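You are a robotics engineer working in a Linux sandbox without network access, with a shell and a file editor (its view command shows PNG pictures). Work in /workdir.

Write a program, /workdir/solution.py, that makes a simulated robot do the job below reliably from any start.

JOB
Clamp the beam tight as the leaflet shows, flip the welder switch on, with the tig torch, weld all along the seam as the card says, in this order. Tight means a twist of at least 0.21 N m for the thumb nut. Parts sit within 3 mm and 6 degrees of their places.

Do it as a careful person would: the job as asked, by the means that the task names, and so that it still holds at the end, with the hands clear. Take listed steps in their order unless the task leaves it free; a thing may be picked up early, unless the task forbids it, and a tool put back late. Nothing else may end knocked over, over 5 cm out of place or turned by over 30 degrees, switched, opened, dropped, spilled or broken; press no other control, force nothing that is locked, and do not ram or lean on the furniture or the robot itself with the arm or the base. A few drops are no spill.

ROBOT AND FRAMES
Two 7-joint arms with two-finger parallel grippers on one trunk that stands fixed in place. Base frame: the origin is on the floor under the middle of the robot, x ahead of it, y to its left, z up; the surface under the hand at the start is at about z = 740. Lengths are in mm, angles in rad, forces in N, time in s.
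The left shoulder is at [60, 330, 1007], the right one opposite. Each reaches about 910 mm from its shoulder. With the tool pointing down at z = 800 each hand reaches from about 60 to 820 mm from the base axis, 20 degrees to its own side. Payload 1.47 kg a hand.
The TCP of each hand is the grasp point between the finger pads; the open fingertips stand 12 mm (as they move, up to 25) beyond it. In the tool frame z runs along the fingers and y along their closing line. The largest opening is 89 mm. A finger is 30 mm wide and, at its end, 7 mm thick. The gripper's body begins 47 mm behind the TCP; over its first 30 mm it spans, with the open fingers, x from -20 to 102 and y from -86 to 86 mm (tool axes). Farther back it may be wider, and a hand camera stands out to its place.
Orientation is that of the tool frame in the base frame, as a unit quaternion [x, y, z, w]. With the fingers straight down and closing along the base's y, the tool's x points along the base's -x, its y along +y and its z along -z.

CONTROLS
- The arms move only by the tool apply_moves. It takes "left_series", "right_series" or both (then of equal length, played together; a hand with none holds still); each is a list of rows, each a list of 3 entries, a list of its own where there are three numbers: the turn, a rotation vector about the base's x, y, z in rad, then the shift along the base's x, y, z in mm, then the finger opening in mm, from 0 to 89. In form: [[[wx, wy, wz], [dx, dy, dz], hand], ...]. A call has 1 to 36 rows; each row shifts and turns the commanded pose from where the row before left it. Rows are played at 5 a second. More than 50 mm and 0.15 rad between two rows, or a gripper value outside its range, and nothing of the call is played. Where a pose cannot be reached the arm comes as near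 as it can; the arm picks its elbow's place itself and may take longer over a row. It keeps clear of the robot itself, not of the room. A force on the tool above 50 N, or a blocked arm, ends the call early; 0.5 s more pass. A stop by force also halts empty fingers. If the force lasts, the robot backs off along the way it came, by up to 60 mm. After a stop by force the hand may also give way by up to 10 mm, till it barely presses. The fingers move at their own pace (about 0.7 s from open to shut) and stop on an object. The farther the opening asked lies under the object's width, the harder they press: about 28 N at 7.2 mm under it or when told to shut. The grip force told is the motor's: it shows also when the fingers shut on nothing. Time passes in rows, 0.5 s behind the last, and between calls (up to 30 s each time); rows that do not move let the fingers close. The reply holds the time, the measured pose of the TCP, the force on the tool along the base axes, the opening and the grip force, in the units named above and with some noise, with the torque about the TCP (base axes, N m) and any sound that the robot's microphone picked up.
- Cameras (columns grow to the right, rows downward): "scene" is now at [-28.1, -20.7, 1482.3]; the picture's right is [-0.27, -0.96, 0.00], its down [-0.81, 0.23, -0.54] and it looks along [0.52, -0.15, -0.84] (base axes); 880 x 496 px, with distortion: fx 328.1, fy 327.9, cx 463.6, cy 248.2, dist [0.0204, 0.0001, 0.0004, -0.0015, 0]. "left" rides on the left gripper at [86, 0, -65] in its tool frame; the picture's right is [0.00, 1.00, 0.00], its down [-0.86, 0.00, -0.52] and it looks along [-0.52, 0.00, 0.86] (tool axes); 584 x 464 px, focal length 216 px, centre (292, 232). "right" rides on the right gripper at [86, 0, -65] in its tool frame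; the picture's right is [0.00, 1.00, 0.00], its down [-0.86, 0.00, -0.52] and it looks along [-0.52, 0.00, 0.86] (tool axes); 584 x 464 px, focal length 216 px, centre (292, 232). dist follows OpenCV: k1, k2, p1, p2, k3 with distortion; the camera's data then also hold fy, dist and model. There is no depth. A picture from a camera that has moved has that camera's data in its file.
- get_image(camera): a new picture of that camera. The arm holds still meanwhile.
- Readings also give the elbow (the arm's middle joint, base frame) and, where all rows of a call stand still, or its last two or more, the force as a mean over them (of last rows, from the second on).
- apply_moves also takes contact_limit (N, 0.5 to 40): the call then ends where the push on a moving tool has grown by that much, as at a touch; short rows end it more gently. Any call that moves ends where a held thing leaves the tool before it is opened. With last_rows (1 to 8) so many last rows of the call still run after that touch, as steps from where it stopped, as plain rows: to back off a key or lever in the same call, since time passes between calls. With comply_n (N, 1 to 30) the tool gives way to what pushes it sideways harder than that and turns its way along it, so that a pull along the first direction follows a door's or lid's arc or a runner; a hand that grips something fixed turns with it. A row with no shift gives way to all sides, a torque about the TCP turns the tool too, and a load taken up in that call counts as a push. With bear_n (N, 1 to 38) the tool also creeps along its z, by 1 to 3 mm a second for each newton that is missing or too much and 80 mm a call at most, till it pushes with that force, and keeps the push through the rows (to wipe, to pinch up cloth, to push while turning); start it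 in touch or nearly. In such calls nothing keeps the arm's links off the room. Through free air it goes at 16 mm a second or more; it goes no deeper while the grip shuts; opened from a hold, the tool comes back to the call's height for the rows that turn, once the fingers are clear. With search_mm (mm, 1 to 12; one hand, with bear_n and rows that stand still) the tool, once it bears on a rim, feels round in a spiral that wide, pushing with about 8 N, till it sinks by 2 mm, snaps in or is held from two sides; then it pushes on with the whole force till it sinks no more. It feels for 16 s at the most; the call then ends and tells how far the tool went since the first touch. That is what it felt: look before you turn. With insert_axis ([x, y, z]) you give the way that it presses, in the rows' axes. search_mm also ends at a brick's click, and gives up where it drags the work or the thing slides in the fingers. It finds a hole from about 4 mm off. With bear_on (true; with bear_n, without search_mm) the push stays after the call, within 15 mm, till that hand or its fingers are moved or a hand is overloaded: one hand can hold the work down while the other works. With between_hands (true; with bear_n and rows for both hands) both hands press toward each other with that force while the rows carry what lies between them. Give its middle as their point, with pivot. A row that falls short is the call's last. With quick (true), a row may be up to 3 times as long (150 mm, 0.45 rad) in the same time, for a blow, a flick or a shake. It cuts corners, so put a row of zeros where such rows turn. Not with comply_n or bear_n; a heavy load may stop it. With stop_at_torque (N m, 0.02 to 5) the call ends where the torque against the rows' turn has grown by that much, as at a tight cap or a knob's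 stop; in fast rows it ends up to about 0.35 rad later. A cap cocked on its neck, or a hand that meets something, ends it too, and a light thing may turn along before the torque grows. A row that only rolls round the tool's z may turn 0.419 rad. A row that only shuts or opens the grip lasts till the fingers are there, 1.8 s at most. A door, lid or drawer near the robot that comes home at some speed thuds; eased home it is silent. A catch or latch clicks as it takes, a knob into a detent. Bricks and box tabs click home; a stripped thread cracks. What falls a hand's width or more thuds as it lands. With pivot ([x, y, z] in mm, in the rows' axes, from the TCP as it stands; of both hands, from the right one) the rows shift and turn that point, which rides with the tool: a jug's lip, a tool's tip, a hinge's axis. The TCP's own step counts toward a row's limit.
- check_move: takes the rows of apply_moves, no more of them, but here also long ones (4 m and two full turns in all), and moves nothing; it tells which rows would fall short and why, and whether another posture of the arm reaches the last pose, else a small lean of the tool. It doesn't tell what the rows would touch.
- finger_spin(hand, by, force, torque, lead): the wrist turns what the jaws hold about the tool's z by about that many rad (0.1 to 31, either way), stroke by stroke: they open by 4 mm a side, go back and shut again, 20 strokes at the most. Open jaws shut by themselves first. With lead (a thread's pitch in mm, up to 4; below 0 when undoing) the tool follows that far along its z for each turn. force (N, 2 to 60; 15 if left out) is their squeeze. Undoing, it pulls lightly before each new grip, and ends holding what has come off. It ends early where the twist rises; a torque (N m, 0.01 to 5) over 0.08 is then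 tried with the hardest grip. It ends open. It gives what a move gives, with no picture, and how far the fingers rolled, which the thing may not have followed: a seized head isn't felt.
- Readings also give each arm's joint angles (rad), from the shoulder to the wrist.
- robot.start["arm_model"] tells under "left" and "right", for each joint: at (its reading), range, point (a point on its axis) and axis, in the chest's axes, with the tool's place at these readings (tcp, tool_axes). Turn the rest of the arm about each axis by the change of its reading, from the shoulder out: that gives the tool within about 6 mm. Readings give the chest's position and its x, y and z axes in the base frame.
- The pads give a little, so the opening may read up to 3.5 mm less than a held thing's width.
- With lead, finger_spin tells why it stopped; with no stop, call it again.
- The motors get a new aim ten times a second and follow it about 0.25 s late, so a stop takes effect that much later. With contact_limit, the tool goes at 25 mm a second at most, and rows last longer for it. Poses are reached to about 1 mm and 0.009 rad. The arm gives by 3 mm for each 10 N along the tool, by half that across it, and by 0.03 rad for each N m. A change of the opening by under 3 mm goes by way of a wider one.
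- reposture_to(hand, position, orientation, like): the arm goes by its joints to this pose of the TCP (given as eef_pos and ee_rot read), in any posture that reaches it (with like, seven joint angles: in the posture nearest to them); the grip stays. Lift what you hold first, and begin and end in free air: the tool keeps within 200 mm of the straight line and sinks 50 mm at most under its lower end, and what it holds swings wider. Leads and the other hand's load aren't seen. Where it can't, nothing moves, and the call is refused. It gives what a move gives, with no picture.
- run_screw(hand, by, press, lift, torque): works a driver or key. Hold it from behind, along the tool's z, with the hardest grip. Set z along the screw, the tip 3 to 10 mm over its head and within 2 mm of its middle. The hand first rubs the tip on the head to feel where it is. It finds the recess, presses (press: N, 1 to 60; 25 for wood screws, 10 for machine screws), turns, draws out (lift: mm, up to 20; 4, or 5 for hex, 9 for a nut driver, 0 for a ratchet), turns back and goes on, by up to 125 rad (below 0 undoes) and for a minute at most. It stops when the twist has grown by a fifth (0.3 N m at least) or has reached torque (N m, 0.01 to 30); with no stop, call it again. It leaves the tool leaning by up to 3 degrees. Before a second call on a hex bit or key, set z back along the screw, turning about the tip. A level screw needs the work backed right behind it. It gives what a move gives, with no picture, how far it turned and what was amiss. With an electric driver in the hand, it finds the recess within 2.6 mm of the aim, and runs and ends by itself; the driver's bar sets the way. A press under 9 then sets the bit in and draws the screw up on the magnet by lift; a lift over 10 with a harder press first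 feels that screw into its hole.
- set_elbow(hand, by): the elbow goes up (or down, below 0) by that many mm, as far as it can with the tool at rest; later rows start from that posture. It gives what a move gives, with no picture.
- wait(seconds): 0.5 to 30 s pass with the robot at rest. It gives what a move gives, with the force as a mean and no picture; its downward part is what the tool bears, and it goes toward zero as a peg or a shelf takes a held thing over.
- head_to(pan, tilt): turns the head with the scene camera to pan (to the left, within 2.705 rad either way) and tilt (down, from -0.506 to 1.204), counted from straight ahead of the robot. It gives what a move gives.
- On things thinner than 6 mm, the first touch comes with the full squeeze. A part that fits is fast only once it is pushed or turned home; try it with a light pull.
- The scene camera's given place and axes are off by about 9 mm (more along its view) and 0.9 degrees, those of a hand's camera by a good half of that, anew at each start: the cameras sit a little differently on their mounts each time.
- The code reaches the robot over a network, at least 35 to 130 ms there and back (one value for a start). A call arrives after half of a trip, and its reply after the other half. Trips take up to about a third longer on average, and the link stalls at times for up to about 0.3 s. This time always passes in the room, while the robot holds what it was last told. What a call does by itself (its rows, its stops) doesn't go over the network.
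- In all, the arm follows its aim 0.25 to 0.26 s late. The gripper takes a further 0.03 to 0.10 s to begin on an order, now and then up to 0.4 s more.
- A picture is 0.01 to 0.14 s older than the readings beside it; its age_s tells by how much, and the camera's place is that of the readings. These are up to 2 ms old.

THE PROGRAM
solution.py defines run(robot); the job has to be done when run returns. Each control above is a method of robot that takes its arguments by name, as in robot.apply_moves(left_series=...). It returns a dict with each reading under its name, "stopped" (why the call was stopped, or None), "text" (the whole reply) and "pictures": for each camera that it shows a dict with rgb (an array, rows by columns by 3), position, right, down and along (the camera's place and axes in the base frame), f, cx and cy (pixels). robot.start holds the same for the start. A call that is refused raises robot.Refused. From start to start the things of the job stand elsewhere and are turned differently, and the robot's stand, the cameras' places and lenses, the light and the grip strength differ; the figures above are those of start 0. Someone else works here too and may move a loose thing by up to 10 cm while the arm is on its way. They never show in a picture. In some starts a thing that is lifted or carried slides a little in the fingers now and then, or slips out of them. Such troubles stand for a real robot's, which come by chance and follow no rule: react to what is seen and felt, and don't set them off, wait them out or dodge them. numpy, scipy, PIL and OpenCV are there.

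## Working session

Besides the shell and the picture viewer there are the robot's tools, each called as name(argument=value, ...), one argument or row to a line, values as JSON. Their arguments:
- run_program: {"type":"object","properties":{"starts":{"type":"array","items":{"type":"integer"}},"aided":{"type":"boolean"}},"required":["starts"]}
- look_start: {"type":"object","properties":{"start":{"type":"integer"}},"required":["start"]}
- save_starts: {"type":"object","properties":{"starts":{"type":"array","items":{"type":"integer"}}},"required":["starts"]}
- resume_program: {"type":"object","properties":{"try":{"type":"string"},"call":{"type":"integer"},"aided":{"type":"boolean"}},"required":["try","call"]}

Start 0 reads:
time: 0.0
left_eef_pos: [391.0, -18.0, 1137.9]
left_ee_rot: [0.0, 1.0, 0.0, 0.0]
left_wrist_force: [0.3, 0.3, 0.1]
left_wrist_torque: [0.03, 0.0, -0.03]
left_grip_width: 88.8
left_grip_force: 0.0
left_joint angles: [0.681, 0.04, 0.134, 1.503, -0.005, 1.599, -2.327]
left_elbow: [104.4, 283.2, 1297.9]
right_eef_pos: [350.2, -515.0, 1111.6]
right_ee_rot: [0.0, 1.0, 0.0, 0.0]
right_wrist_force: [0.7, -0.9, -1.1]
right_wrist_torque: [-0.01, 0.01, 0.0]
right_grip_width: 88.7
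right_grip_force: 0.3
right_joint angles: [-1.035, -0.475, 0.344, 2.046, 0.155, 1.546, 2.41]
right_elbow: [31.5, -241.5, 1288.3]
chest position: [0.0, -0.1, 1007.0]
chest axes: [[1.0, 0.0, 0.0], [0.0, 1.0, 0.0], [0.0, 0.0, 1.0]]
head pan, tilt: [-0.274, 0.997]
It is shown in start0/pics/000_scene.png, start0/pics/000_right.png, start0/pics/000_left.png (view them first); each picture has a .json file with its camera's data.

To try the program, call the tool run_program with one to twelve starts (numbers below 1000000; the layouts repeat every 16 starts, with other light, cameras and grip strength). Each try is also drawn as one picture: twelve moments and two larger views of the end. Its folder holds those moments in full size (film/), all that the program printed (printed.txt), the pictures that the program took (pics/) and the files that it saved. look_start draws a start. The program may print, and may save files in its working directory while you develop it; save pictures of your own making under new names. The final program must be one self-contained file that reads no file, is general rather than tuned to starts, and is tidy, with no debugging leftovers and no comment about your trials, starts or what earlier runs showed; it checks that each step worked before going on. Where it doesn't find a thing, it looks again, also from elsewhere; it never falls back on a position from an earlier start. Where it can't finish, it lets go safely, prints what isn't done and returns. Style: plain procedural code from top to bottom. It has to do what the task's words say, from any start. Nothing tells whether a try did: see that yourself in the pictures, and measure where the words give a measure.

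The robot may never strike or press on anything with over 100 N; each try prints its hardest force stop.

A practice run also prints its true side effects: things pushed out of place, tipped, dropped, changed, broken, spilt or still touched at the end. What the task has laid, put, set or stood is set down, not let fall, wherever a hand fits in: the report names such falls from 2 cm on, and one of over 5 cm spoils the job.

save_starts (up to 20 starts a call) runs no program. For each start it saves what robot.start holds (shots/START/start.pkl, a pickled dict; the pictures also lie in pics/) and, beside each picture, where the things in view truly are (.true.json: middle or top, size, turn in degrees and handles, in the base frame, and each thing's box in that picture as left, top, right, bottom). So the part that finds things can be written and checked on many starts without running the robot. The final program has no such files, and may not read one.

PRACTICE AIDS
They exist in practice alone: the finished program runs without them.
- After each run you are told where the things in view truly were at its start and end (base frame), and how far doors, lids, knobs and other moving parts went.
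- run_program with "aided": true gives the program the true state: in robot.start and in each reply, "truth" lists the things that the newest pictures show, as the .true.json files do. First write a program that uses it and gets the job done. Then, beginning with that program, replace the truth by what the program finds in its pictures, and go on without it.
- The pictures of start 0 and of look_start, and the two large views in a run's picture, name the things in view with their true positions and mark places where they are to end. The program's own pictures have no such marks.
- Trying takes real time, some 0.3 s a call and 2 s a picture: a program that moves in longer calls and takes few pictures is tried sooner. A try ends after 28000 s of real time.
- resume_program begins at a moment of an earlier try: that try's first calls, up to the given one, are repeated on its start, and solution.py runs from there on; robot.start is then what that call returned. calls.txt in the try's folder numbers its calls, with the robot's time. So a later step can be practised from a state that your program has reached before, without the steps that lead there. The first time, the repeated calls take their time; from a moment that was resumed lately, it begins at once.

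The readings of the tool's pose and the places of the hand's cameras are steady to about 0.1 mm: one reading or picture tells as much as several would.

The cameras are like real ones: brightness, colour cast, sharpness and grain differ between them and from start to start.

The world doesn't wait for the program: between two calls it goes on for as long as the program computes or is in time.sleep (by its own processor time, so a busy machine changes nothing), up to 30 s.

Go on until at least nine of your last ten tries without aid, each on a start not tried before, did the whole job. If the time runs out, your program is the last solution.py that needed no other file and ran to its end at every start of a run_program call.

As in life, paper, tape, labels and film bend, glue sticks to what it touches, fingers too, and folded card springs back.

```bash
cd /workdir; ls -laR . | head -50; cat start0/pics/*.json
```

```text
.:
total 16
drwxr-xr-x  4 agent agent 4096 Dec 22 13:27 .
drwxr-xr-x 22 root  root  4096 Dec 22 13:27 ..
drwxr-xr-x  2 agent agent 4096 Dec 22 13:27 pics
drwxr-xr-x  3 agent agent 4096 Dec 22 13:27 start0

./pics:
total 8
drwxr-xr-x 2 agent agent 4096 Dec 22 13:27 .
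drwxr-xr-x 4 agent agent 4096 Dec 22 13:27 ..

./start0:
total 12
drwxr-xr-x 3 agent agent 4096 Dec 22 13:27 .
drwxr-xr-x 4 agent agent 4096 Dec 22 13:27 ..
drwxr-xr-x 2 agent agent 4096 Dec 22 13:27 pics

./start0/pics:
total 1204
drwxr-xr-x 2 agent agent   4096 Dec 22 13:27 .
drwxr-xr-x 3 agent agent   4096 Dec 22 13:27 ..
-rw-r--r-- 1 agent agent    191 Jan  1  1970 000_left.json
-rw-r--r-- 1 agent agent 328828 Jan  1  1970 000_left.png
-rw-r--r-- 1 agent agent    194 Jan  1  1970 000_right.json
-rw-r--r-- 1 agent agent 336591 Jan  1  1970 000_right.png
-rw-r--r-- 1 agent agent    275 Jan  1  1970 000_scene.json
-rw-r--r-- 1 agent agent 537879 Jan  1  1970 000_scene.png
{"position": [305.3, -18.1, 1202.7], "right": [0.001, 1.0, 0.002], "down": [0.8559, -0.0019, 0.5171], "along": [0.5171, 0.0012, -0.8559], "f": 215.9, "cx": 292.0, "cy": 232.0, "age_s": 0.031}{"position": [263.3, -515.1, 1175.7], "right": [0.0002, 1.0, 0.0021], "down": [0.8558, -0.0013, 0.5172], "along": [0.5172, 0.0017, -0.8558], "f": 215.9, "cx": 292.0, "cy": 232.0, "age_s": 0.024}{"position": [-28.1, -20.7, 1482.3], "right": [-0.2705, -0.9627, 0.0], "down": [-0.8086, 0.2272, -0.5428], "along": [0.5226, -0.1468, -0.8399], "f": 328.1, "cx": 463.6, "cy": 248.2, "fy": 327.9, "dist": [0.0204, 0.0001, 0.0004, -0.0015, 0], "model": "radial", "age_s": 0.039}
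```

View /workdir/start0/pics/000_scene.png

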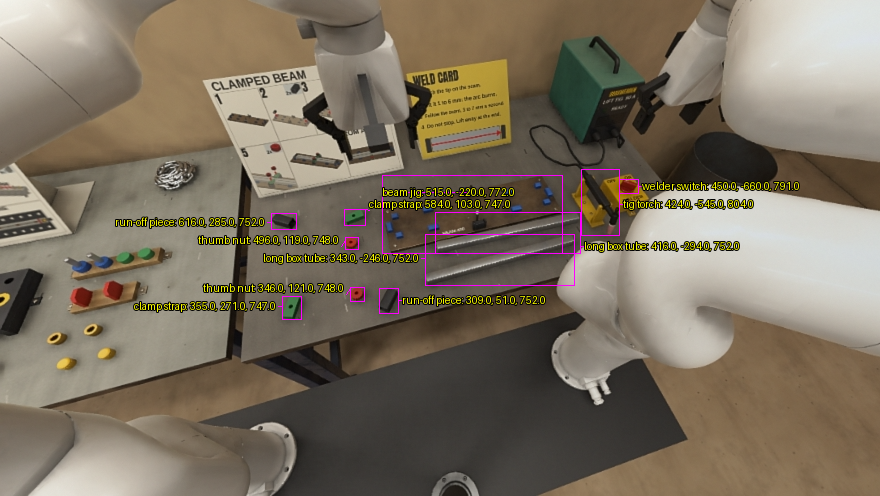

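View /workdir/start0/pics/000_right.png

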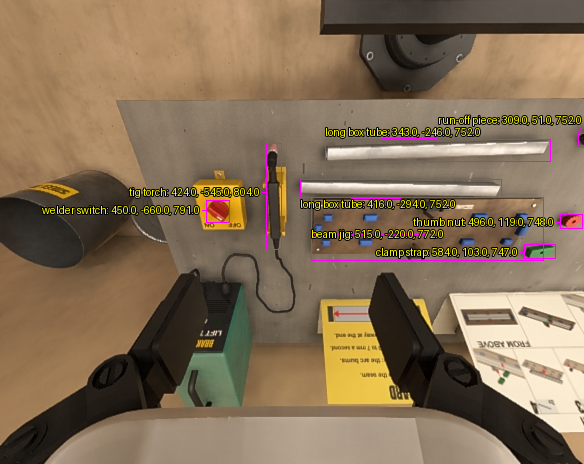

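View /workdir/start0/pics/000_left.png

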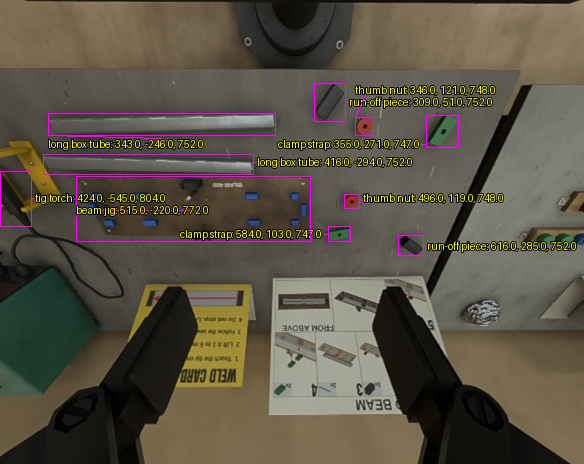

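save_starts(
  starts=[0,1,2,3,4,5,6,7,8,9,10,11,12,13,14,15],
)

```text
shots/0: start.pkl, pics/000_scene.true.json, pics/000_right.true.json, pics/000_left.true.json
shots/1: start.pkl, pics/000_scene.true.json, pics/000_right.true.json, pics/000_left.true.json
shots/2: start.pkl, pics/000_scene.true.json, pics/000_right.true.json, pics/000_left.true.json
shots/3: start.pkl, pics/000_scene.true.json, pics/000_right.true.json, pics/000_left.true.json
shots/4: start.pkl, pics/000_scene.true.json, pics/000_right.true.json, pics/000_left.true.json
shots/5: start.pkl, pics/000_scene.true.json, pics/000_right.true.json, pics/000_left.true.json
shots/6: start.pkl, pics/000_scene.true.json, pics/000_right.true.json, pics/000_left.true.json
shots/7: start.pkl, pics/000_scene.true.json, pics/000_right.true.json, pics/000_left.true.json
shots/8: start.pkl, pics/000_scene.true.json, pics/000_right.true.json, pics/000_left.true.json
shots/9: start.pkl, pics/000_scene.true.json, pics/000_right.true.json, pics/000_left.true.json
shots/10: start.pkl, pics/000_scene.true.json, pics/000_right.true.json, pics/000_left.true.json
shots/11: start.pkl, pics/000_scene.true.json, pics/000_right.true.json, pics/000_left.true.json
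shots/12: start.pkl, pics/000_scene.true.json, pics/000_right.true.json, pics/000_left.true.json
shots/13: start.pkl, pics/000_scene.true.json, pics/000_right.true.json, pics/000_left.true.json
shots/14: start.pkl, pics/000_scene.true.json, pics/000_right.true.json, pics/000_left.true.json
shots/15: start.pkl, pics/000_scene.true.json, pics/000_right.true.json, pics/000_left.true.json
```

```bash
cd /workdir; ls -R shots | head -30; cat shots/0/pics/*scene*true.json; nproc; free -g; python3 -c "import cv2, scipy, numpy; print(cv2.__version__, scipy.__version__, numpy.__version__)"; pip list 2>/dev/null
```

```text
shots:
0
1
10
11
12
13
14
15
2
3
4
5
6
7
8
9

shots/0:
pics
start.pkl

shots/0/pics:
000_left.json
000_left.png
000_left.true.json
000_right.json
000_right.png
000_right.true.json
000_scene.json
{"time_s": 0.0, "things": [{"name": "long box tube", "centre": [343.0, -246.0, 752.0], "size": [400.0, 25.0, 25.0], "yaw": -88.0, "tilt": 0, "foot_top_z": [740.0, 765.0], "box": [425, 234, 574, 285]}, {"name": "run-off piece", "centre": [309.0, 51.0, 752.0], "size": [50.0, 25.0, 25.0], "yaw": -35.0, "tilt": 0, "foot_top_z": [740.0, 765.0], "box": [379, 288, 398, 313]}, {"name": "clamp strap", "centre": [584.0, 103.0, 747.0], "size": [24.0, 50.0, 14.0], "yaw": -168.0, "tilt": 0, "foot_top_z": [740.0, 754.0], "box": [344, 209, 365, 225]}, {"name": "long box tube", "centre": [416.0, -294.0, 752.0], "size": [400.0, 25.0, 25.0], "yaw": 89.0, "tilt": 0, "foot_top_z": [740.0, 765.0], "box": [435, 212, 580, 253]}, {"name": "run-off piece", "centre": [616.0, 285.0, 752.0], "size": [50.0, 25.0, 25.0], "yaw": -124.0, "tilt": 0, "foot_top_z": [740.0, 765.0], "box": [271, 213, 296, 229]}, {"name": "clamp strap", "centre": [355.0, 271.0, 747.0], "size": [24.0, 50.0, 14.0], "yaw": 71.0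, "tilt": 0, "foot_top_z": [740.0, 754.0], "box": [282, 296, 301, 319]}, {"name": "thumb nut", "centre": [346.0, 121.0, 748.0], "size": [29.0, 29.0, 17.0], "yaw": 21.0, "tilt": 0, "foot_top_z": [740.0, 757.0], "box": [350, 287, 364, 301]}, {"name": "thumb nut", "centre": [496.0, 119.0, 748.0], "size": [29.0, 29.0, 17.0], "yaw": 22.0, "tilt": 0, "foot_top_z": [740.0, 757.0], "box": [345, 237, 358, 249]}, {"name": "welder switch", "centre": [450.0, -660.0, 791.0], "handles": [[450.0, -660.0, 798.0]], "moves": "turns", "axis": [0.0, 0.0, -1.0], "pivot": [450.0, -660.0, 780.0], "now": 0.0, "shut_open": [0.0, 90.0], "box": [619, 179, 638, 193]}, {"name": "tig torch", "centre": [424.0, -545.0, 804.0], "size": [194.0, 20.0, 90.0], "yaw": 0.0, "tilt": 0, "foot_top_z": [759.0, 849.0], "handles": [[437.0, -545.0, 816.0]], "box": [581, 169, 619, 235]}, {"name": "beam jig", "centre": [515.0, -220.0, 772.0], "size": [490.0, 144.0, 65.0], "yaw": -90.0, "tilt": 0, "foot_top_z": [740.0, 805.0], "box": [382, 175, 562, 253]}]}2
               total        used        free      shared  buff/cache   available
Mem:               3           0           3           0           0           3
Swap:              0           0           0
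4.12.0 1.16.1 2.3.5
```

```bash
cd /workdir; cat > dump.py <<'E'
import json,pickle,numpy as np
for s in range(16):
    d=pickle.load(open(f'shots/{s}/start.pkl','rb'))
    th={}
    for c in ['scene','left','right']:
        for t in json.load(open(f'shots/{s}/pics/000_{c}.true.json'))['things']:
            th[(t['name'],tuple(t['centre']))]=t
    print('==',s,d['left_eef_pos'],d['right_eef_pos'],d.get('chest position'),d.get('head pan, tilt'))
    for k in sorted(th):
        t=th[k]; print('  ',t['name'],t['centre'],t.get('size'),t.get('yaw'),t.get('foot_top_z'),t.get('handles',''))
print(d.keys())
for k in d:
    if k not in('pictures',): print(k,d[k])
print({k:{a:b for a,b in v.items() if a!='rgb'} for k,v in d['pictures'].items()})
E
python3 dump.py
```

```text
== 0 [391.0, -18.0, 1137.9] [350.2, -515.0, 1111.6] [0.0, -0.1, 1007.0] [-0.274, 0.997]
   beam jig [515.0, -220.0, 772.0] [490.0, 144.0, 65.0] -90.0 [740.0, 805.0] 
   clamp strap [355.0, 271.0, 747.0] [24.0, 50.0, 14.0] 71.0 [740.0, 754.0] 
   clamp strap [584.0, 103.0, 747.0] [24.0, 50.0, 14.0] -168.0 [740.0, 754.0] 
   long box tube [343.0, -246.0, 752.0] [400.0, 25.0, 25.0] -88.0 [740.0, 765.0] 
   long box tube [416.0, -294.0, 752.0] [400.0, 25.0, 25.0] 89.0 [740.0, 765.0] 
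   run-off piece [309.0, 51.0, 752.0] [50.0, 25.0, 25.0] -35.0 [740.0, 765.0] 
   run-off piece [616.0, 285.0, 752.0] [50.0, 25.0, 25.0] -124.0 [740.0, 765.0] 
   thumb nut [346.0, 121.0, 748.0] [29.0, 29.0, 17.0] 21.0 [740.0, 757.0] 
   thumb nut [496.0, 119.0, 748.0] [29.0, 29.0, 17.0] 22.0 [740.0, 757.0] 
   tig torch [424.0, -545.0, 804.0] [194.0, 20.0, 90.0] 0.0 [759.0, 849.0] [[437.0, -545.0, 816.0]]
   welder switch [450.0, -660.0, 791.0] None None None [[450.0, -660.0, 798.0]]
== 1 [408.9, 493.2, 1070.9] [391.1, 17.3, 1104.0] [0.1, -0.1, 1007.1] [0.337, 1.002]
   beam jig [465.0, 230.0, 772.0] [490.0, 144.0, 65.0] -90.0 [740.0, 805.0] 
   clamp strap [344.0, 576.0, 747.0] [24.0, 50.0, 14.0] -122.0 [740.0, 754.0] 
   clamp strap [582.0, 717.0, 747.0] [24.0, 50.0, 14.0] -119.0 [740.0, 754.0] 
   long box tube [273.0, 175.0, 752.0] [400.0, 25.0, 25.0] -91.0 [740.0, 765.0] 
   long box tube [331.0, 206.0, 752.0] [400.0, 25.0, 25.0] -87.0 [740.0, 765.0] 
   run-off piece [307.0, 691.0, 752.0] [50.0, 25.0, 25.0] 109.0 [740.0, 765.0] 
   run-off piece [352.0, 465.0, 752.0] [50.0, 25.0, 25.0] -64.0 [740.0, 765.0] 
   thumb nut [457.0, 540.0, 748.0] [29.0, 29.0, 17.0] -122.0 [740.0, 757.0] 
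   thumb nut [617.0, 469.0, 748.0] [29.0, 29.0, 17.0] 167.0 [740.0, 757.0] 
   tig lead [625.0, -126.0, 755.0] None None None 
   tig torch [374.0, -95.0, 804.0] [194.0, 20.0, 90.0] 0.0 [759.0, 849.0] [[387.0, -95.0, 816.0]]
   welder switch [400.0, -210.0, 791.0] None None None [[400.0, -210.0, 798.0]]
== 2 [463.0, -5.4, 1085.8] [461.9, -402.2, 1090.7] [-0.0, 0.0, 1006.8] [-0.195, 0.988]
   beam jig [515.0, -70.0, 772.0] [490.0, 144.0, 65.0] -90.0 [740.0, 805.0] 
   clamp strap [346.0, 251.0, 747.0] [24.0, 50.0, 14.0] 42.0 [740.0, 754.0] 
   clamp strap [475.0, 232.0, 747.0] [24.0, 50.0, 14.0] 132.0 [740.0, 754.0] 
   long box tube [318.0, -35.0, 752.0] [400.0, 25.0, 25.0] -89.0 [740.0, 765.0] 
   long box tube [389.0, -62.0, 752.0] [400.0, 25.0, 25.0] -86.0 [740.0, 765.0] 
   run-off piece [469.0, 365.0, 752.0] [50.0, 25.0, 25.0] -96.0 [740.0, 765.0] 
   run-off piece [562.0, 270.0, 752.0] [50.0, 25.0, 25.0] 153.0 [740.0, 765.0] 
   thumb nut [626.0, 237.0, 748.0] [29.0, 29.0, 17.0] -151.0 [740.0, 757.0] 
   thumb nut [709.0, -73.0, 748.0] [29.0, 29.0, 17.0] -123.0 [740.0, 757.0] 
   tig lead [674.0, -426.0, 755.0] None None None 
   tig torch [424.0, -395.0, 804.0] [194.0, 20.0, 90.0] 0.0 [759.0, 849.0] [[437.0, -395.0, 816.0]]
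   welder switch [450.0, -510.0, 791.0] None None None [[450.0, -510.0, 798.0]]
== 3 [342.6, 190.1, 1142.8] [356.7, -161.5, 1106.5] [0.0, -0.0, 1007.1] [0.148, 0.89]
   beam jig [665.0, 130.0, 772.0] [490.0, 144.0, 65.0] -90.0 [740.0, 805.0] 
   clamp strap [476.0, 566.0, 747.0] [24.0, 50.0, 14.0] -144.0 [740.0, 754.0] 
   clamp strap [609.0, 449.0, 747.0] [24.0, 50.0, 14.0] -126.0 [740.0, 754.0] 
   long box tube [445.0, 58.0, 752.0] [400.0, 25.0, 25.0] 89.0 [740.0, 765.0] 
   long box tube [533.0, 73.0, 752.0] [400.0, 25.0, 25.0] -83.0 [740.0, 765.0] 
   run-off piece [539.0, 313.0, 752.0] [50.0, 25.0, 25.0] 162.0 [740.0, 765.0] 
   run-off piece [672.0, 522.0, 752.0] [50.0, 25.0, 25.0] 73.0 [740.0, 765.0] 
   thumb nut [470.0, 379.0, 748.0] [29.0, 29.0, 17.0] 7.0 [740.0, 757.0] 
   thumb nut [564.0, 535.0, 748.0] [29.0, 29.0, 17.0] 113.0 [740.0, 757.0] 
   tig torch [574.0, -195.0, 804.0] [194.0, 20.0, 90.0] 0.0 [759.0, 849.0] [[587.0, -195.0, 816.0]]
   welder switch [600.0, -310.0, 791.0] None None None [[600.0, -310.0, 798.0]]
== 4 [352.1, 171.3, 1124.8] [380.6, -92.4, 1144.9] [-0.2, -0.1, 1006.8] [0.251, 1.038]
   beam jig [465.0, 130.0, 772.0] [490.0, 144.0, 65.0] -90.0 [740.0, 805.0] 
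   clamp strap [334.0, 621.0, 747.0] [24.0, 50.0, 14.0] -11.0 [740.0, 754.0] 
   clamp strap [632.0, 214.0, 747.0] [24.0, 50.0, 14.0] -180.0 [740.0, 754.0] 
   long box tube [256.0, 81.0, 752.0] [400.0, 25.0, 25.0] -99.0 [740.0, 765.0] 
   long box tube [344.0, 156.0, 752.0] [400.0, 25.0, 25.0] -88.0 [740.0, 765.0] 
   run-off piece [291.0, 455.0, 752.0] [50.0, 25.0, 25.0] -88.0 [740.0, 765.0] 
   run-off piece [555.0, 526.0, 752.0] [50.0, 25.0, 25.0] -40.0 [740.0, 765.0] 
   thumb nut [363.0, 542.0, 748.0] [29.0, 29.0, 17.0] 24.0 [740.0, 757.0] 
   thumb nut [407.0, 452.0, 748.0] [29.0, 29.0, 17.0] -134.0 [740.0, 757.0] 
   tig torch [374.0, -195.0, 804.0] [194.0, 20.0, 90.0] 0.0 [759.0, 849.0] [[387.0, -195.0, 816.0]]
   welder switch [400.0, -310.0, 791.0] None None None [[400.0, -310.0, 798.0]]
== 5 [350.8, 173.9, 1112.0] [361.5, -150.6, 1083.6] [0.1, -0.0, 1007.3] [0.037, 1.025]
   beam jig [465.0, 30.0, 772.0] [490.0, 144.0, 65.0] -90.0 [740.0, 805.0] 
   clamp strap [307.0, 367.0, 747.0] [24.0, 50.0, 14.0] -109.0 [740.0, 754.0] 
   clamp strap [398.0, 354.0, 747.0] [24.0, 50.0, 14.0] 11.0 [740.0, 754.0] 
   long box tube [274.0, 31.0, 752.0] [400.0, 25.0, 25.0] -98.0 [740.0, 765.0] 
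   long box tube [360.0, 30.0, 752.0] [400.0, 25.0, 25.0] 92.0 [740.0, 765.0] 
   run-off piece [486.0, 343.0, 752.0] [50.0, 25.0, 25.0] 155.0 [740.0, 765.0] 
   run-off piece [582.0, 352.0, 752.0] [50.0, 25.0, 25.0] 175.0 [740.0, 765.0] 
   thumb nut [550.0, 421.0, 748.0] [29.0, 29.0, 17.0] 40.0 [740.0, 757.0] 
   thumb nut [564.0, 517.0, 748.0] [29.0, 29.0, 17.0] 64.0 [740.0, 757.0] 
   tig torch [374.0, -295.0, 804.0] [194.0, 20.0, 90.0] 0.0 [759.0, 849.0] [[387.0, -295.0, 816.0]]
   welder switch [400.0, -410.0, 791.0] None None None [[400.0, -410.0, 798.0]]
== 6 [378.7, 99.7, 1092.2] [371.5, -276.0, 1121.4] [-0.0, -0.1, 1007.1] [-0.01, 1.051]
   beam jig [465.0, -20.0, 772.0] [490.0, 144.0, 65.0] -90.0 [740.0, 805.0] 
   clamp strap [368.0, 301.0, 747.0] [24.0, 50.0, 14.0] 137.0 [740.0, 754.0] 
   clamp strap [538.0, 294.0, 747.0] [24.0, 50.0, 14.0] -39.0 [740.0, 754.0] 
   long box tube [271.0, -44.0, 752.0] [400.0, 25.0, 25.0] -96.0 [740.0, 765.0] 
   long box tube [344.0, -2.0, 752.0] [400.0, 25.0, 25.0] -93.0 [740.0, 765.0] 
   run-off piece [345.0, 442.0, 752.0] [50.0, 25.0, 25.0] 108.0 [740.0, 765.0] 
   run-off piece [541.0, 369.0, 752.0] [50.0, 25.0, 25.0] -83.0 [740.0, 765.0] 
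   thumb nut [344.0, 365.0, 748.0] [29.0, 29.0, 17.0] -80.0 [740.0, 757.0] 
   thumb nut [443.0, 377.0, 748.0] [29.0, 29.0, 17.0] 73.0 [740.0, 757.0] 
   tig torch [374.0, -345.0, 804.0] [194.0, 20.0, 90.0] 0.0 [759.0, 849.0] [[387.0, -345.0, 816.0]]
   welder switch [400.0, -460.0, 791.0] None None None [[400.0, -460.0, 798.0]]
== 7 [315.1, -58.4, 1152.2] [346.9, -531.8, 1057.3] [-0.1, -0.0, 1006.8] [-0.309, 0.941]
   beam jig [515.0, -220.0, 772.0] [490.0, 144.0, 65.0] -90.0 [740.0, 805.0] 
   clamp strap [389.0, 172.0, 747.0] [24.0, 50.0, 14.0] 159.0 [740.0, 754.0] 
   clamp strap [683.0, 23.0, 747.0] [24.0, 50.0, 14.0] -113.0 [740.0, 754.0] 
   long box tube [333.0, -249.0, 752.0] [400.0, 25.0, 25.0] -94.0 [740.0, 765.0] 
   long box tube [398.0, -212.0, 752.0] [400.0, 25.0, 25.0] -87.0 [740.0, 765.0] 
   run-off piece [433.0, 260.0, 752.0] [50.0, 25.0, 25.0] 88.0 [740.0, 765.0] 
   run-off piece [452.0, 146.0, 752.0] [50.0, 25.0, 25.0] 120.0 [740.0, 765.0] 
   thumb nut [551.0, 239.0, 748.0] [29.0, 29.0, 17.0] -147.0 [740.0, 757.0] 
   thumb nut [619.0, 58.0, 748.0] [29.0, 29.0, 17.0] -95.0 [740.0, 757.0] 
   tig lead [675.0, -576.0, 755.0] None None None 
   tig torch [424.0, -545.0, 804.0] [194.0, 20.0, 90.0] 0.0 [759.0, 849.0] [[437.0, -545.0, 816.0]]
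   welder switch [450.0, -660.0, 791.0] None None None [[450.0, -660.0, 798.0]]
== 8 [319.7, 22.3, 1148.2] [361.0, -289.7, 1148.4] [-0.0, -0.1, 1007.2] [-0.232, 1.0]
   beam jig [515.0, -120.0, 772.0] [490.0, 144.0, 65.0] -90.0 [740.0, 805.0] 
   clamp strap [370.0, 365.0, 747.0] [24.0, 50.0, 14.0] 166.0 [740.0, 754.0] 
   clamp strap [478.0, 189.0, 747.0] [24.0, 50.0, 14.0] 23.0 [740.0, 754.0] 
   long box tube [356.0, -65.0, 752.0] [400.0, 25.0, 25.0] -97.0 [740.0, 765.0] 
   long box tube [426.0, -203.0, 752.0] [400.0, 25.0, 25.0] 89.0 [740.0, 765.0] 
   run-off piece [416.0, 302.0, 752.0] [50.0, 25.0, 25.0] -18.0 [740.0, 765.0] 
   run-off piece [610.0, 206.0, 752.0] [50.0, 25.0, 25.0] -104.0 [740.0, 765.0] 
   thumb nut [306.0, 232.0, 748.0] [29.0, 29.0, 17.0] -94.0 [740.0, 757.0] 
   thumb nut [376.0, 211.0, 748.0] [29.0, 29.0, 17.0] -150.0 [740.0, 757.0] 
   tig torch [424.0, -445.0, 804.0] [194.0, 20.0, 90.0] 0.0 [759.0, 849.0] [[437.0, -445.0, 816.0]]
   welder switch [450.0, -560.0, 791.0] None None None [[450.0, -560.0, 798.0]]
== 9 [364.2, 143.8, 1080.6] [358.9, -156.4, 1099.0] [0.2, 0.2, 1006.8] [0.026, 0.948]
   beam jig [565.0, 30.0, 772.0] [490.0, 144.0, 65.0] -90.0 [740.0, 805.0] 
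   clamp strap [463.0, 324.0, 747.0] [24.0, 50.0, 14.0] -125.0 [740.0, 754.0] 
   clamp strap [531.0, 338.0, 747.0] [24.0, 50.0, 14.0] 141.0 [740.0, 754.0] 
   long box tube [375.0, -10.0, 752.0] [400.0, 25.0, 25.0] -84.0 [740.0, 765.0] 
   long box tube [455.0, 17.0, 752.0] [400.0, 25.0, 25.0] -89.0 [740.0, 765.0] 
   run-off piece [410.0, 260.0, 752.0] [50.0, 25.0, 25.0] -163.0 [740.0, 765.0] 
   run-off piece [452.0, 505.0, 752.0] [50.0, 25.0, 25.0] -167.0 [740.0, 765.0] 
   thumb nut [581.0, 425.0, 748.0] [29.0, 29.0, 17.0] -123.0 [740.0, 757.0] 
   thumb nut [601.0, 345.0, 748.0] [29.0, 29.0, 17.0] -1.0 [740.0, 757.0] 
   tig torch [474.0, -295.0, 804.0] [194.0, 20.0, 90.0] 0.0 [759.0, 849.0] [[487.0, -295.0, 816.0]]
   welder switch [500.0, -410.0, 791.0] None None None [[500.0, -410.0, 798.0]]
== 10 [380.2, 93.6, 1126.9] [341.0, -192.2, 1150.5] [0.0, -0.1, 1007.0] [-0.023, 1.016]
   beam jig [465.0, 30.0, 772.0] [490.0, 144.0, 65.0] -90.0 [740.0, 805.0] 
   clamp strap [414.0, 360.0, 747.0] [24.0, 50.0, 14.0] 134.0 [740.0, 754.0] 
   clamp strap [574.0, 266.0, 747.0] [24.0, 50.0, 14.0] 159.0 [740.0, 754.0] 
   long box tube [274.0, -21.0, 752.0] [400.0, 25.0, 25.0] -84.0 [740.0, 765.0] 
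   long box tube [352.0, 56.0, 752.0] [400.0, 25.0, 25.0] -87.0 [740.0, 765.0] 
   run-off piece [259.0, 400.0, 752.0] [50.0, 25.0, 25.0] -140.0 [740.0, 765.0] 
   run-off piece [447.0, 452.0, 752.0] [50.0, 25.0, 25.0] -168.0 [740.0, 765.0] 
   thumb nut [543.0, 454.0, 748.0] [29.0, 29.0, 17.0] 54.0 [740.0, 757.0] 
   thumb nut [647.0, 102.0, 748.0] [29.0, 29.0, 17.0] -61.0 [740.0, 757.0] 
   tig torch [374.0, -295.0, 804.0] [194.0, 20.0, 90.0] 0.0 [759.0, 849.0] [[387.0, -295.0, 816.0]]
   welder switch [400.0, -410.0, 791.0] None None None [[400.0, -410.0, 798.0]]
== 11 [345.3, 184.6, 1131.5] [374.0, -115.8, 1071.0] [0.1, -0.1, 1006.9] [0.141, 0.934]
   beam jig [565.0, 130.0, 772.0] [490.0, 144.0, 65.0] -90.0 [740.0, 805.0] 
   clamp strap [366.0, 405.0, 747.0] [24.0, 50.0, 14.0] 90.0 [740.0, 754.0] 
   clamp strap [473.0, 479.0, 747.0] [24.0, 50.0, 14.0] 76.0 [740.0, 754.0] 
   long box tube [437.0, 144.0, 752.0] [400.0, 25.0, 25.0] -93.0 [740.0, 765.0] 
   long box tube [702.0, 121.0, 752.0] [400.0, 25.0, 25.0] 90.0 [740.0, 765.0] 
   run-off piece [375.0, 178.0, 752.0] [50.0, 25.0, 25.0] 78.0 [740.0, 765.0] 
   run-off piece [396.0, 514.0, 752.0] [50.0, 25.0, 25.0] 120.0 [740.0, 765.0] 
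   thumb nut [467.0, 575.0, 748.0] [29.0, 29.0, 17.0] -46.0 [740.0, 757.0] 
   thumb nut [590.0, 436.0, 748.0] [29.0, 29.0, 17.0] 118.0 [740.0, 757.0] 
   tig torch [474.0, -195.0, 804.0] [194.0, 20.0, 90.0] 0.0 [759.0, 849.0] [[487.0, -195.0, 816.0]]
   welder switch [500.0, -310.0, 791.0] None None None [[500.0, -310.0, 798.0]]
== 12 [361.7, 150.4, 1086.5] [353.0, -169.6, 1122.6] [0.0, -0.0, 1007.0] [-0.15, 0.71]
   beam jig [765.0, 30.0, 772.0] [490.0, 144.0, 65.0] -90.0 [740.0, 805.0] 
   clamp strap [580.0, 233.0, 747.0] [24.0, 50.0, 14.0] -136.0 [740.0, 754.0] 
   clamp strap [698.0, 325.0, 747.0] [24.0, 50.0, 14.0] -79.0 [740.0, 754.0] 
   long box tube [588.0, -12.0, 752.0] [400.0, 25.0, 25.0] 88.0 [740.0, 765.0] 
   long box tube [648.0, 27.0, 752.0] [400.0, 25.0, 25.0] -89.0 [740.0, 765.0] 
   run-off piece [563.0, 380.0, 752.0] [50.0, 25.0, 25.0] 138.0 [740.0, 765.0] 
   run-off piece [878.0, 197.0, 752.0] [50.0, 25.0, 25.0] -51.0 [740.0, 765.0] 
   thumb nut [617.0, 482.0, 748.0] [29.0, 29.0, 17.0] 53.0 [740.0, 757.0] 
   thumb nut [770.0, 317.0, 748.0] [29.0, 29.0, 17.0] 113.0 [740.0, 757.0] 
   tig torch [674.0, -295.0, 804.0] [194.0, 20.0, 90.0] 0.0 [759.0, 849.0] [[687.0, -295.0, 816.0]]
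   welder switch [700.0, -410.0, 791.0] None None None [[700.0, -410.0, 798.0]]
== 13 [509.5, 28.5, 1086.0] [414.7, -425.4, 1066.2] [0.1, 0.1, 1006.9] [-0.162, 0.99]
   beam jig [515.0, -120.0, 772.0] [490.0, 144.0, 65.0] -90.0 [740.0, 805.0] 
   clamp strap [380.0, 372.0, 747.0] [24.0, 50.0, 14.0] 68.0 [740.0, 754.0] 
   clamp strap [648.0, -22.0, 747.0] [24.0, 50.0, 14.0] 12.0 [740.0, 754.0] 
   long box tube [317.0, -187.0, 752.0] [400.0, 25.0, 25.0] -89.0 [740.0, 765.0] 
   long box tube [390.0, -164.0, 752.0] [400.0, 25.0, 25.0] -90.0 [740.0, 765.0] 
   run-off piece [368.0, 173.0, 752.0] [50.0, 25.0, 25.0] 177.0 [740.0, 765.0] 
   run-off piece [589.0, 253.0, 752.0] [50.0, 25.0, 25.0] -67.0 [740.0, 765.0] 
   thumb nut [486.0, 372.0, 748.0] [29.0, 29.0, 17.0] -53.0 [740.0, 757.0] 
   thumb nut [601.0, 324.0, 748.0] [29.0, 29.0, 17.0] 131.0 [740.0, 757.0] 
   tig lead [675.0, -476.0, 755.0] None None None 
   tig torch [424.0, -445.0, 804.0] [194.0, 20.0, 90.0] 0.0 [759.0, 849.0] [[437.0, -445.0, 816.0]]
   welder switch [450.0, -560.0, 791.0] None None None [[450.0, -560.0, 798.0]]
== 14 [371.3, 124.7, 1134.2] [425.6, -182.6, 1074.6] [0.2, -0.0, 1007.0] [0.08, 0.988]
   beam jig [515.0, 30.0, 772.0] [490.0, 144.0, 65.0] -90.0 [740.0, 805.0] 
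   clamp strap [388.0, 381.0, 747.0] [24.0, 50.0, 14.0] 94.0 [740.0, 754.0] 
   clamp strap [511.0, 416.0, 747.0] [24.0, 50.0, 14.0] 105.0 [740.0, 754.0] 
   long box tube [307.0, 86.0, 752.0] [400.0, 25.0, 25.0] -89.0 [740.0, 765.0] 
   long box tube [389.0, 31.0, 752.0] [400.0, 25.0, 25.0] -86.0 [740.0, 765.0] 
   run-off piece [332.0, 442.0, 752.0] [50.0, 25.0, 25.0] -2.0 [740.0, 765.0] 
   run-off piece [370.0, 270.0, 752.0] [50.0, 25.0, 25.0] 7.0 [740.0, 765.0] 
   thumb nut [469.0, 349.0, 748.0] [29.0, 29.0, 17.0] -33.0 [740.0, 757.0] 
   thumb nut [641.0, 369.0, 748.0] [29.0, 29.0, 17.0] -132.0 [740.0, 757.0] 
   tig lead [675.0, -326.0, 755.0] None None None 
   tig torch [424.0, -295.0, 804.0] [194.0, 20.0, 90.0] 0.0 [759.0, 849.0] [[437.0, -295.0, 816.0]]
   welder switch [450.0, -410.0, 791.0] None None None [[450.0, -410.0, 798.0]]
== 15 [317.5, 41.8, 1157.8] [310.0, -239.5, 1156.1] [-0.0, 0.0, 1006.9] [-0.201, 1.016]
   beam jig [515.0, -120.0, 772.0] [490.0, 144.0, 65.0] -90.0 [740.0, 805.0] 
   clamp strap [635.0, 359.0, 747.0] [24.0, 50.0, 14.0] 59.0 [740.0, 754.0] 
   clamp strap [640.0, -55.0, 747.0] [24.0, 50.0, 14.0] -138.0 [740.0, 754.0] 
   long box tube [296.0, -89.0, 752.0] [400.0, 25.0, 25.0] -92.0 [740.0, 765.0] 
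   long box tube [376.0, -84.0, 752.0] [400.0, 25.0, 25.0] -92.0 [740.0, 765.0] 
   run-off piece [312.0, 221.0, 752.0] [50.0, 25.0, 25.0] 124.0 [740.0, 765.0] 
   run-off piece [579.0, 263.0, 752.0] [50.0, 25.0, 25.0] -125.0 [740.0, 765.0] 
   thumb nut [337.0, 299.0, 748.0] [29.0, 29.0, 17.0] -87.0 [740.0, 757.0] 
   thumb nut [435.0, 252.0, 748.0] [29.0, 29.0, 17.0] 88.0 [740.0, 757.0] 
   tig torch [424.0, -445.0, 804.0] [194.0, 20.0, 90.0] 0.0 [759.0, 849.0] [[437.0, -445.0, 816.0]]
   welder switch [450.0, -560.0, 791.0] None None None [[450.0, -560.0, 798.0]]
dict_keys(['stopped', 'text', 'time', 'left_eef_pos', 'left_ee_rot', 'left_wrist_force', 'left_wrist_torque', 'left_grip_width', 'left_grip_force', 'left_joint angles', 'left_elbow', 'right_eef_pos', 'right_ee_rot', 'right_wrist_force', 'right_wrist_torque', 'right_grip_width', 'right_grip_force', 'right_joint angles', 'right_elbow', 'chest position', 'chest axes', 'head pan, tilt', 'pictures', 'arm_model'])
stopped None
text time: 0.0
left_eef_pos: [317.5, 41.8, 1157.8]
left_ee_rot: [0.0, 1.0, 0.0, 0.0]
left_wrist_force: [0.8, 1.1, -0.7]
left_wrist_torque: [0.01, -0.04, -0.01]
left_grip_width: 88.8
left_grip_force: 0.0
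left_joint angles: [0.757, -0.264, 0.068, 1.765, 0.017, 1.641, -2.316]
left_elbow: [38.2, 344.9, 1304.3]
right_eef_pos: [310.0, -239.5, 1156.1]
right_ee_rot: [0.0, 1.0, 0.0, 0.0]
right_wrist_force: [0.7, 0.4, 0.0]
right_wrist_torque: [-0.01, -0.04, 0.0]
right_grip_width: 88.7
right_grip_force: 0.1
right_joint angles: [1.1, -0.754, -0.405, 2.047, -0.279, 1.796, -2.41]
right_elbow: [4.4, -486.1, 1253.1]
chest position: [-0.0, 0.0, 1006.9]
chest axes: [[1.0, 0.0004, 0.0], [-0.0004, 1.0, 0.0], [0.0, 0.0, 1.0]]
head pan, tilt: [-0.201, 1.016]
time 0.0
left_eef_pos [317.5, 41.8, 1157.8]
left_ee_rot [0.0, 1.0, 0.0, 0.0]
left_wrist_force [0.8, 1.1, -0.7]
left_wrist_torque [0.01, -0.04, -0.01]
left_grip_width 88.8
left_grip_force 0.0
left_joint angles [0.757, -0.264, 0.068, 1.765, 0.017, 1.641, -2.316]
left_elbow [38.2, 344.9, 1304.3]
right_eef_pos [310.0, -239.5, 1156.1]
right_ee_rot [0.0, 1.0, 0.0, 0.0]
right_wrist_force [0.7, 0.4, 0.0]
right_wrist_torque [-0.01, -0.04, 0.0]
right_grip_width 88.7
right_grip_force 0.1
right_joint angles [1.1, -0.754, -0.405, 2.047, -0.279, 1.796, -2.41]
right_elbow [4.4, -486.1, 1253.1]
chest position [-0.0, 0.0, 1006.9]
chest axes [[1.0, 0.0004, 0.0], [-0.0004, 1.0, 0.0], [0.0, 0.0, 1.0]]
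head pan, tilt [-0.201, 1.016]
arm_model {'left': {'at': [0.758, -0.26372, 0.06754, 1.76383, 0.01763, 1.64078, -2.31658], 'range': [[-3.05433, 3.05433], [-2.02458, 2.05949], [-3.05433, 3.05433], [-0.05236, 3.15905], [-3.05433, 3.05433], [-1.65806, 3.10669], [-3.05433, 3.05433]], 'point': [[60.0, 330.0, 0.0], [60.0, 330.0, 0.0], [4.5, 382.5, 282.9], [38.8, 345.2, 296.5], [266.1, 97.4, 397.8], [266.1, 97.4, 397.8], [317.7, 41.5, 300.8]], 'axis': [[0.0, 0.0, -1.0], [0.6875, 0.7262, 0.0], [0.1893, -0.1792, -0.9654], [0.7333, 0.6797, 0.0176], [-0.6772, 0.7324, -0.07], [0.7343, 0.6789, -0.0001], [0.0, 0.0001, 1.0]], 'slides': [False, False, False, False, False, False, False], 'tcp': [317.7, 41.5, 151.0], 'tool_axes': [[-1.0, -0.0004, 0.0], [-0.0004, 1.0, -0.0001], [0.0, -0.0001, -1.0]]}, 'right': {'at': [1.09903, -0.75328, -0.40439, 2.04797, -0.27943, 1.79664, -2.4096], 'range': [[-3.05433, 3.05433], [-2.02458, 2.05949], [-3.05433, 3.05433], [-0.05236, 3.15905], [-3.05433, 3.05433], [-1.65806, 3.10669], [-3.05433, 3.05433]], 'point': [[60.0, -330.0, 0.0], [60.0, -330.0, 0.0], [-31.1, -508.5, 213.7], [3.3, -486.5, 246.8], [253.5, -290.4, 395.9], [253.5, -290.4, 395.9], [310.0, -239.6, 298.9]], 'axis': [[0.0, 0.0, 1.0], [-0.8908, 0.4545, 0.0], [-0.3109, -0.6093, 0.7295], [-0.6884, 0.6735, 0.2691], [0.7249, 0.6516, 0.2235], [-0.6686, 0.7436, 0.0003], [-0.0005, 0.0, -1.0]], 'slides': [False, False, False, False, False, False, False], 'tcp': [309.9, -239.6, 149.1], 'tool_axes': [[-1.0, -0.0003, 0.0005], [-0.0003, 1.0, 0.0], [-0.0005, 0.0, -1.0]]}}
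{'scene': {'position': array([ -28.1,  -15.1, 1480.8]), 'right': array([-0.1989, -0.98  ,  0.    ]), 'down': array([-0.8329,  0.169 , -0.527 ]), 'along': array([ 0.5165, -0.1048, -0.8498]), 'f': 418.4, 'cx': 463.6, 'cy': 248.2, 'fy': 418.1, 'dist': array([ 0.0204,  0.0001,  0.0004, -0.0015,  0.    ]), 'model': 'radial', 'age_s': 0.041}, 'right': {'position': array([ 223.1, -239.9, 1220.1]), 'right': array([-6.e-04,  1.e+00,  1.e-04]), 'down': array([8.564e-01, 4.000e-04, 5.163e-01]), 'along': array([ 5.163e-01,  3.000e-04, -8.564e-01]), 'f': 215.9, 'cx': 292.0, 'cy': 232.0, 'age_s': 0.048}, 'left': {'position': array([ 232.3,   42.1, 1222.1]), 'right': array([-6.e-04,  1.e+00,  2.e-04]), 'down': array([8.56e-01, 3.00e-04, 5.17e-01]), 'along': array([ 5.17e-01,  5.00e-04, -8.56e-01]), 'f': 215.9, 'cx': 292.0, 'cy': 232.0, 'age_s': 0.034}}
```

```bash
cd /workdir; mkdir -p v; python3 -c "
from PIL import Image
for k in range(2):
    im=Image.new('RGB',(1760,496*4))
    for i in range(8):
        im.paste(Image.open(f'shots/{k*8+i}/pics/000_scene.png'),((i%2)*880,(i//2)*496))
    im.save(f'v/sc{k}.png')
"
```

```text
(no output)
```

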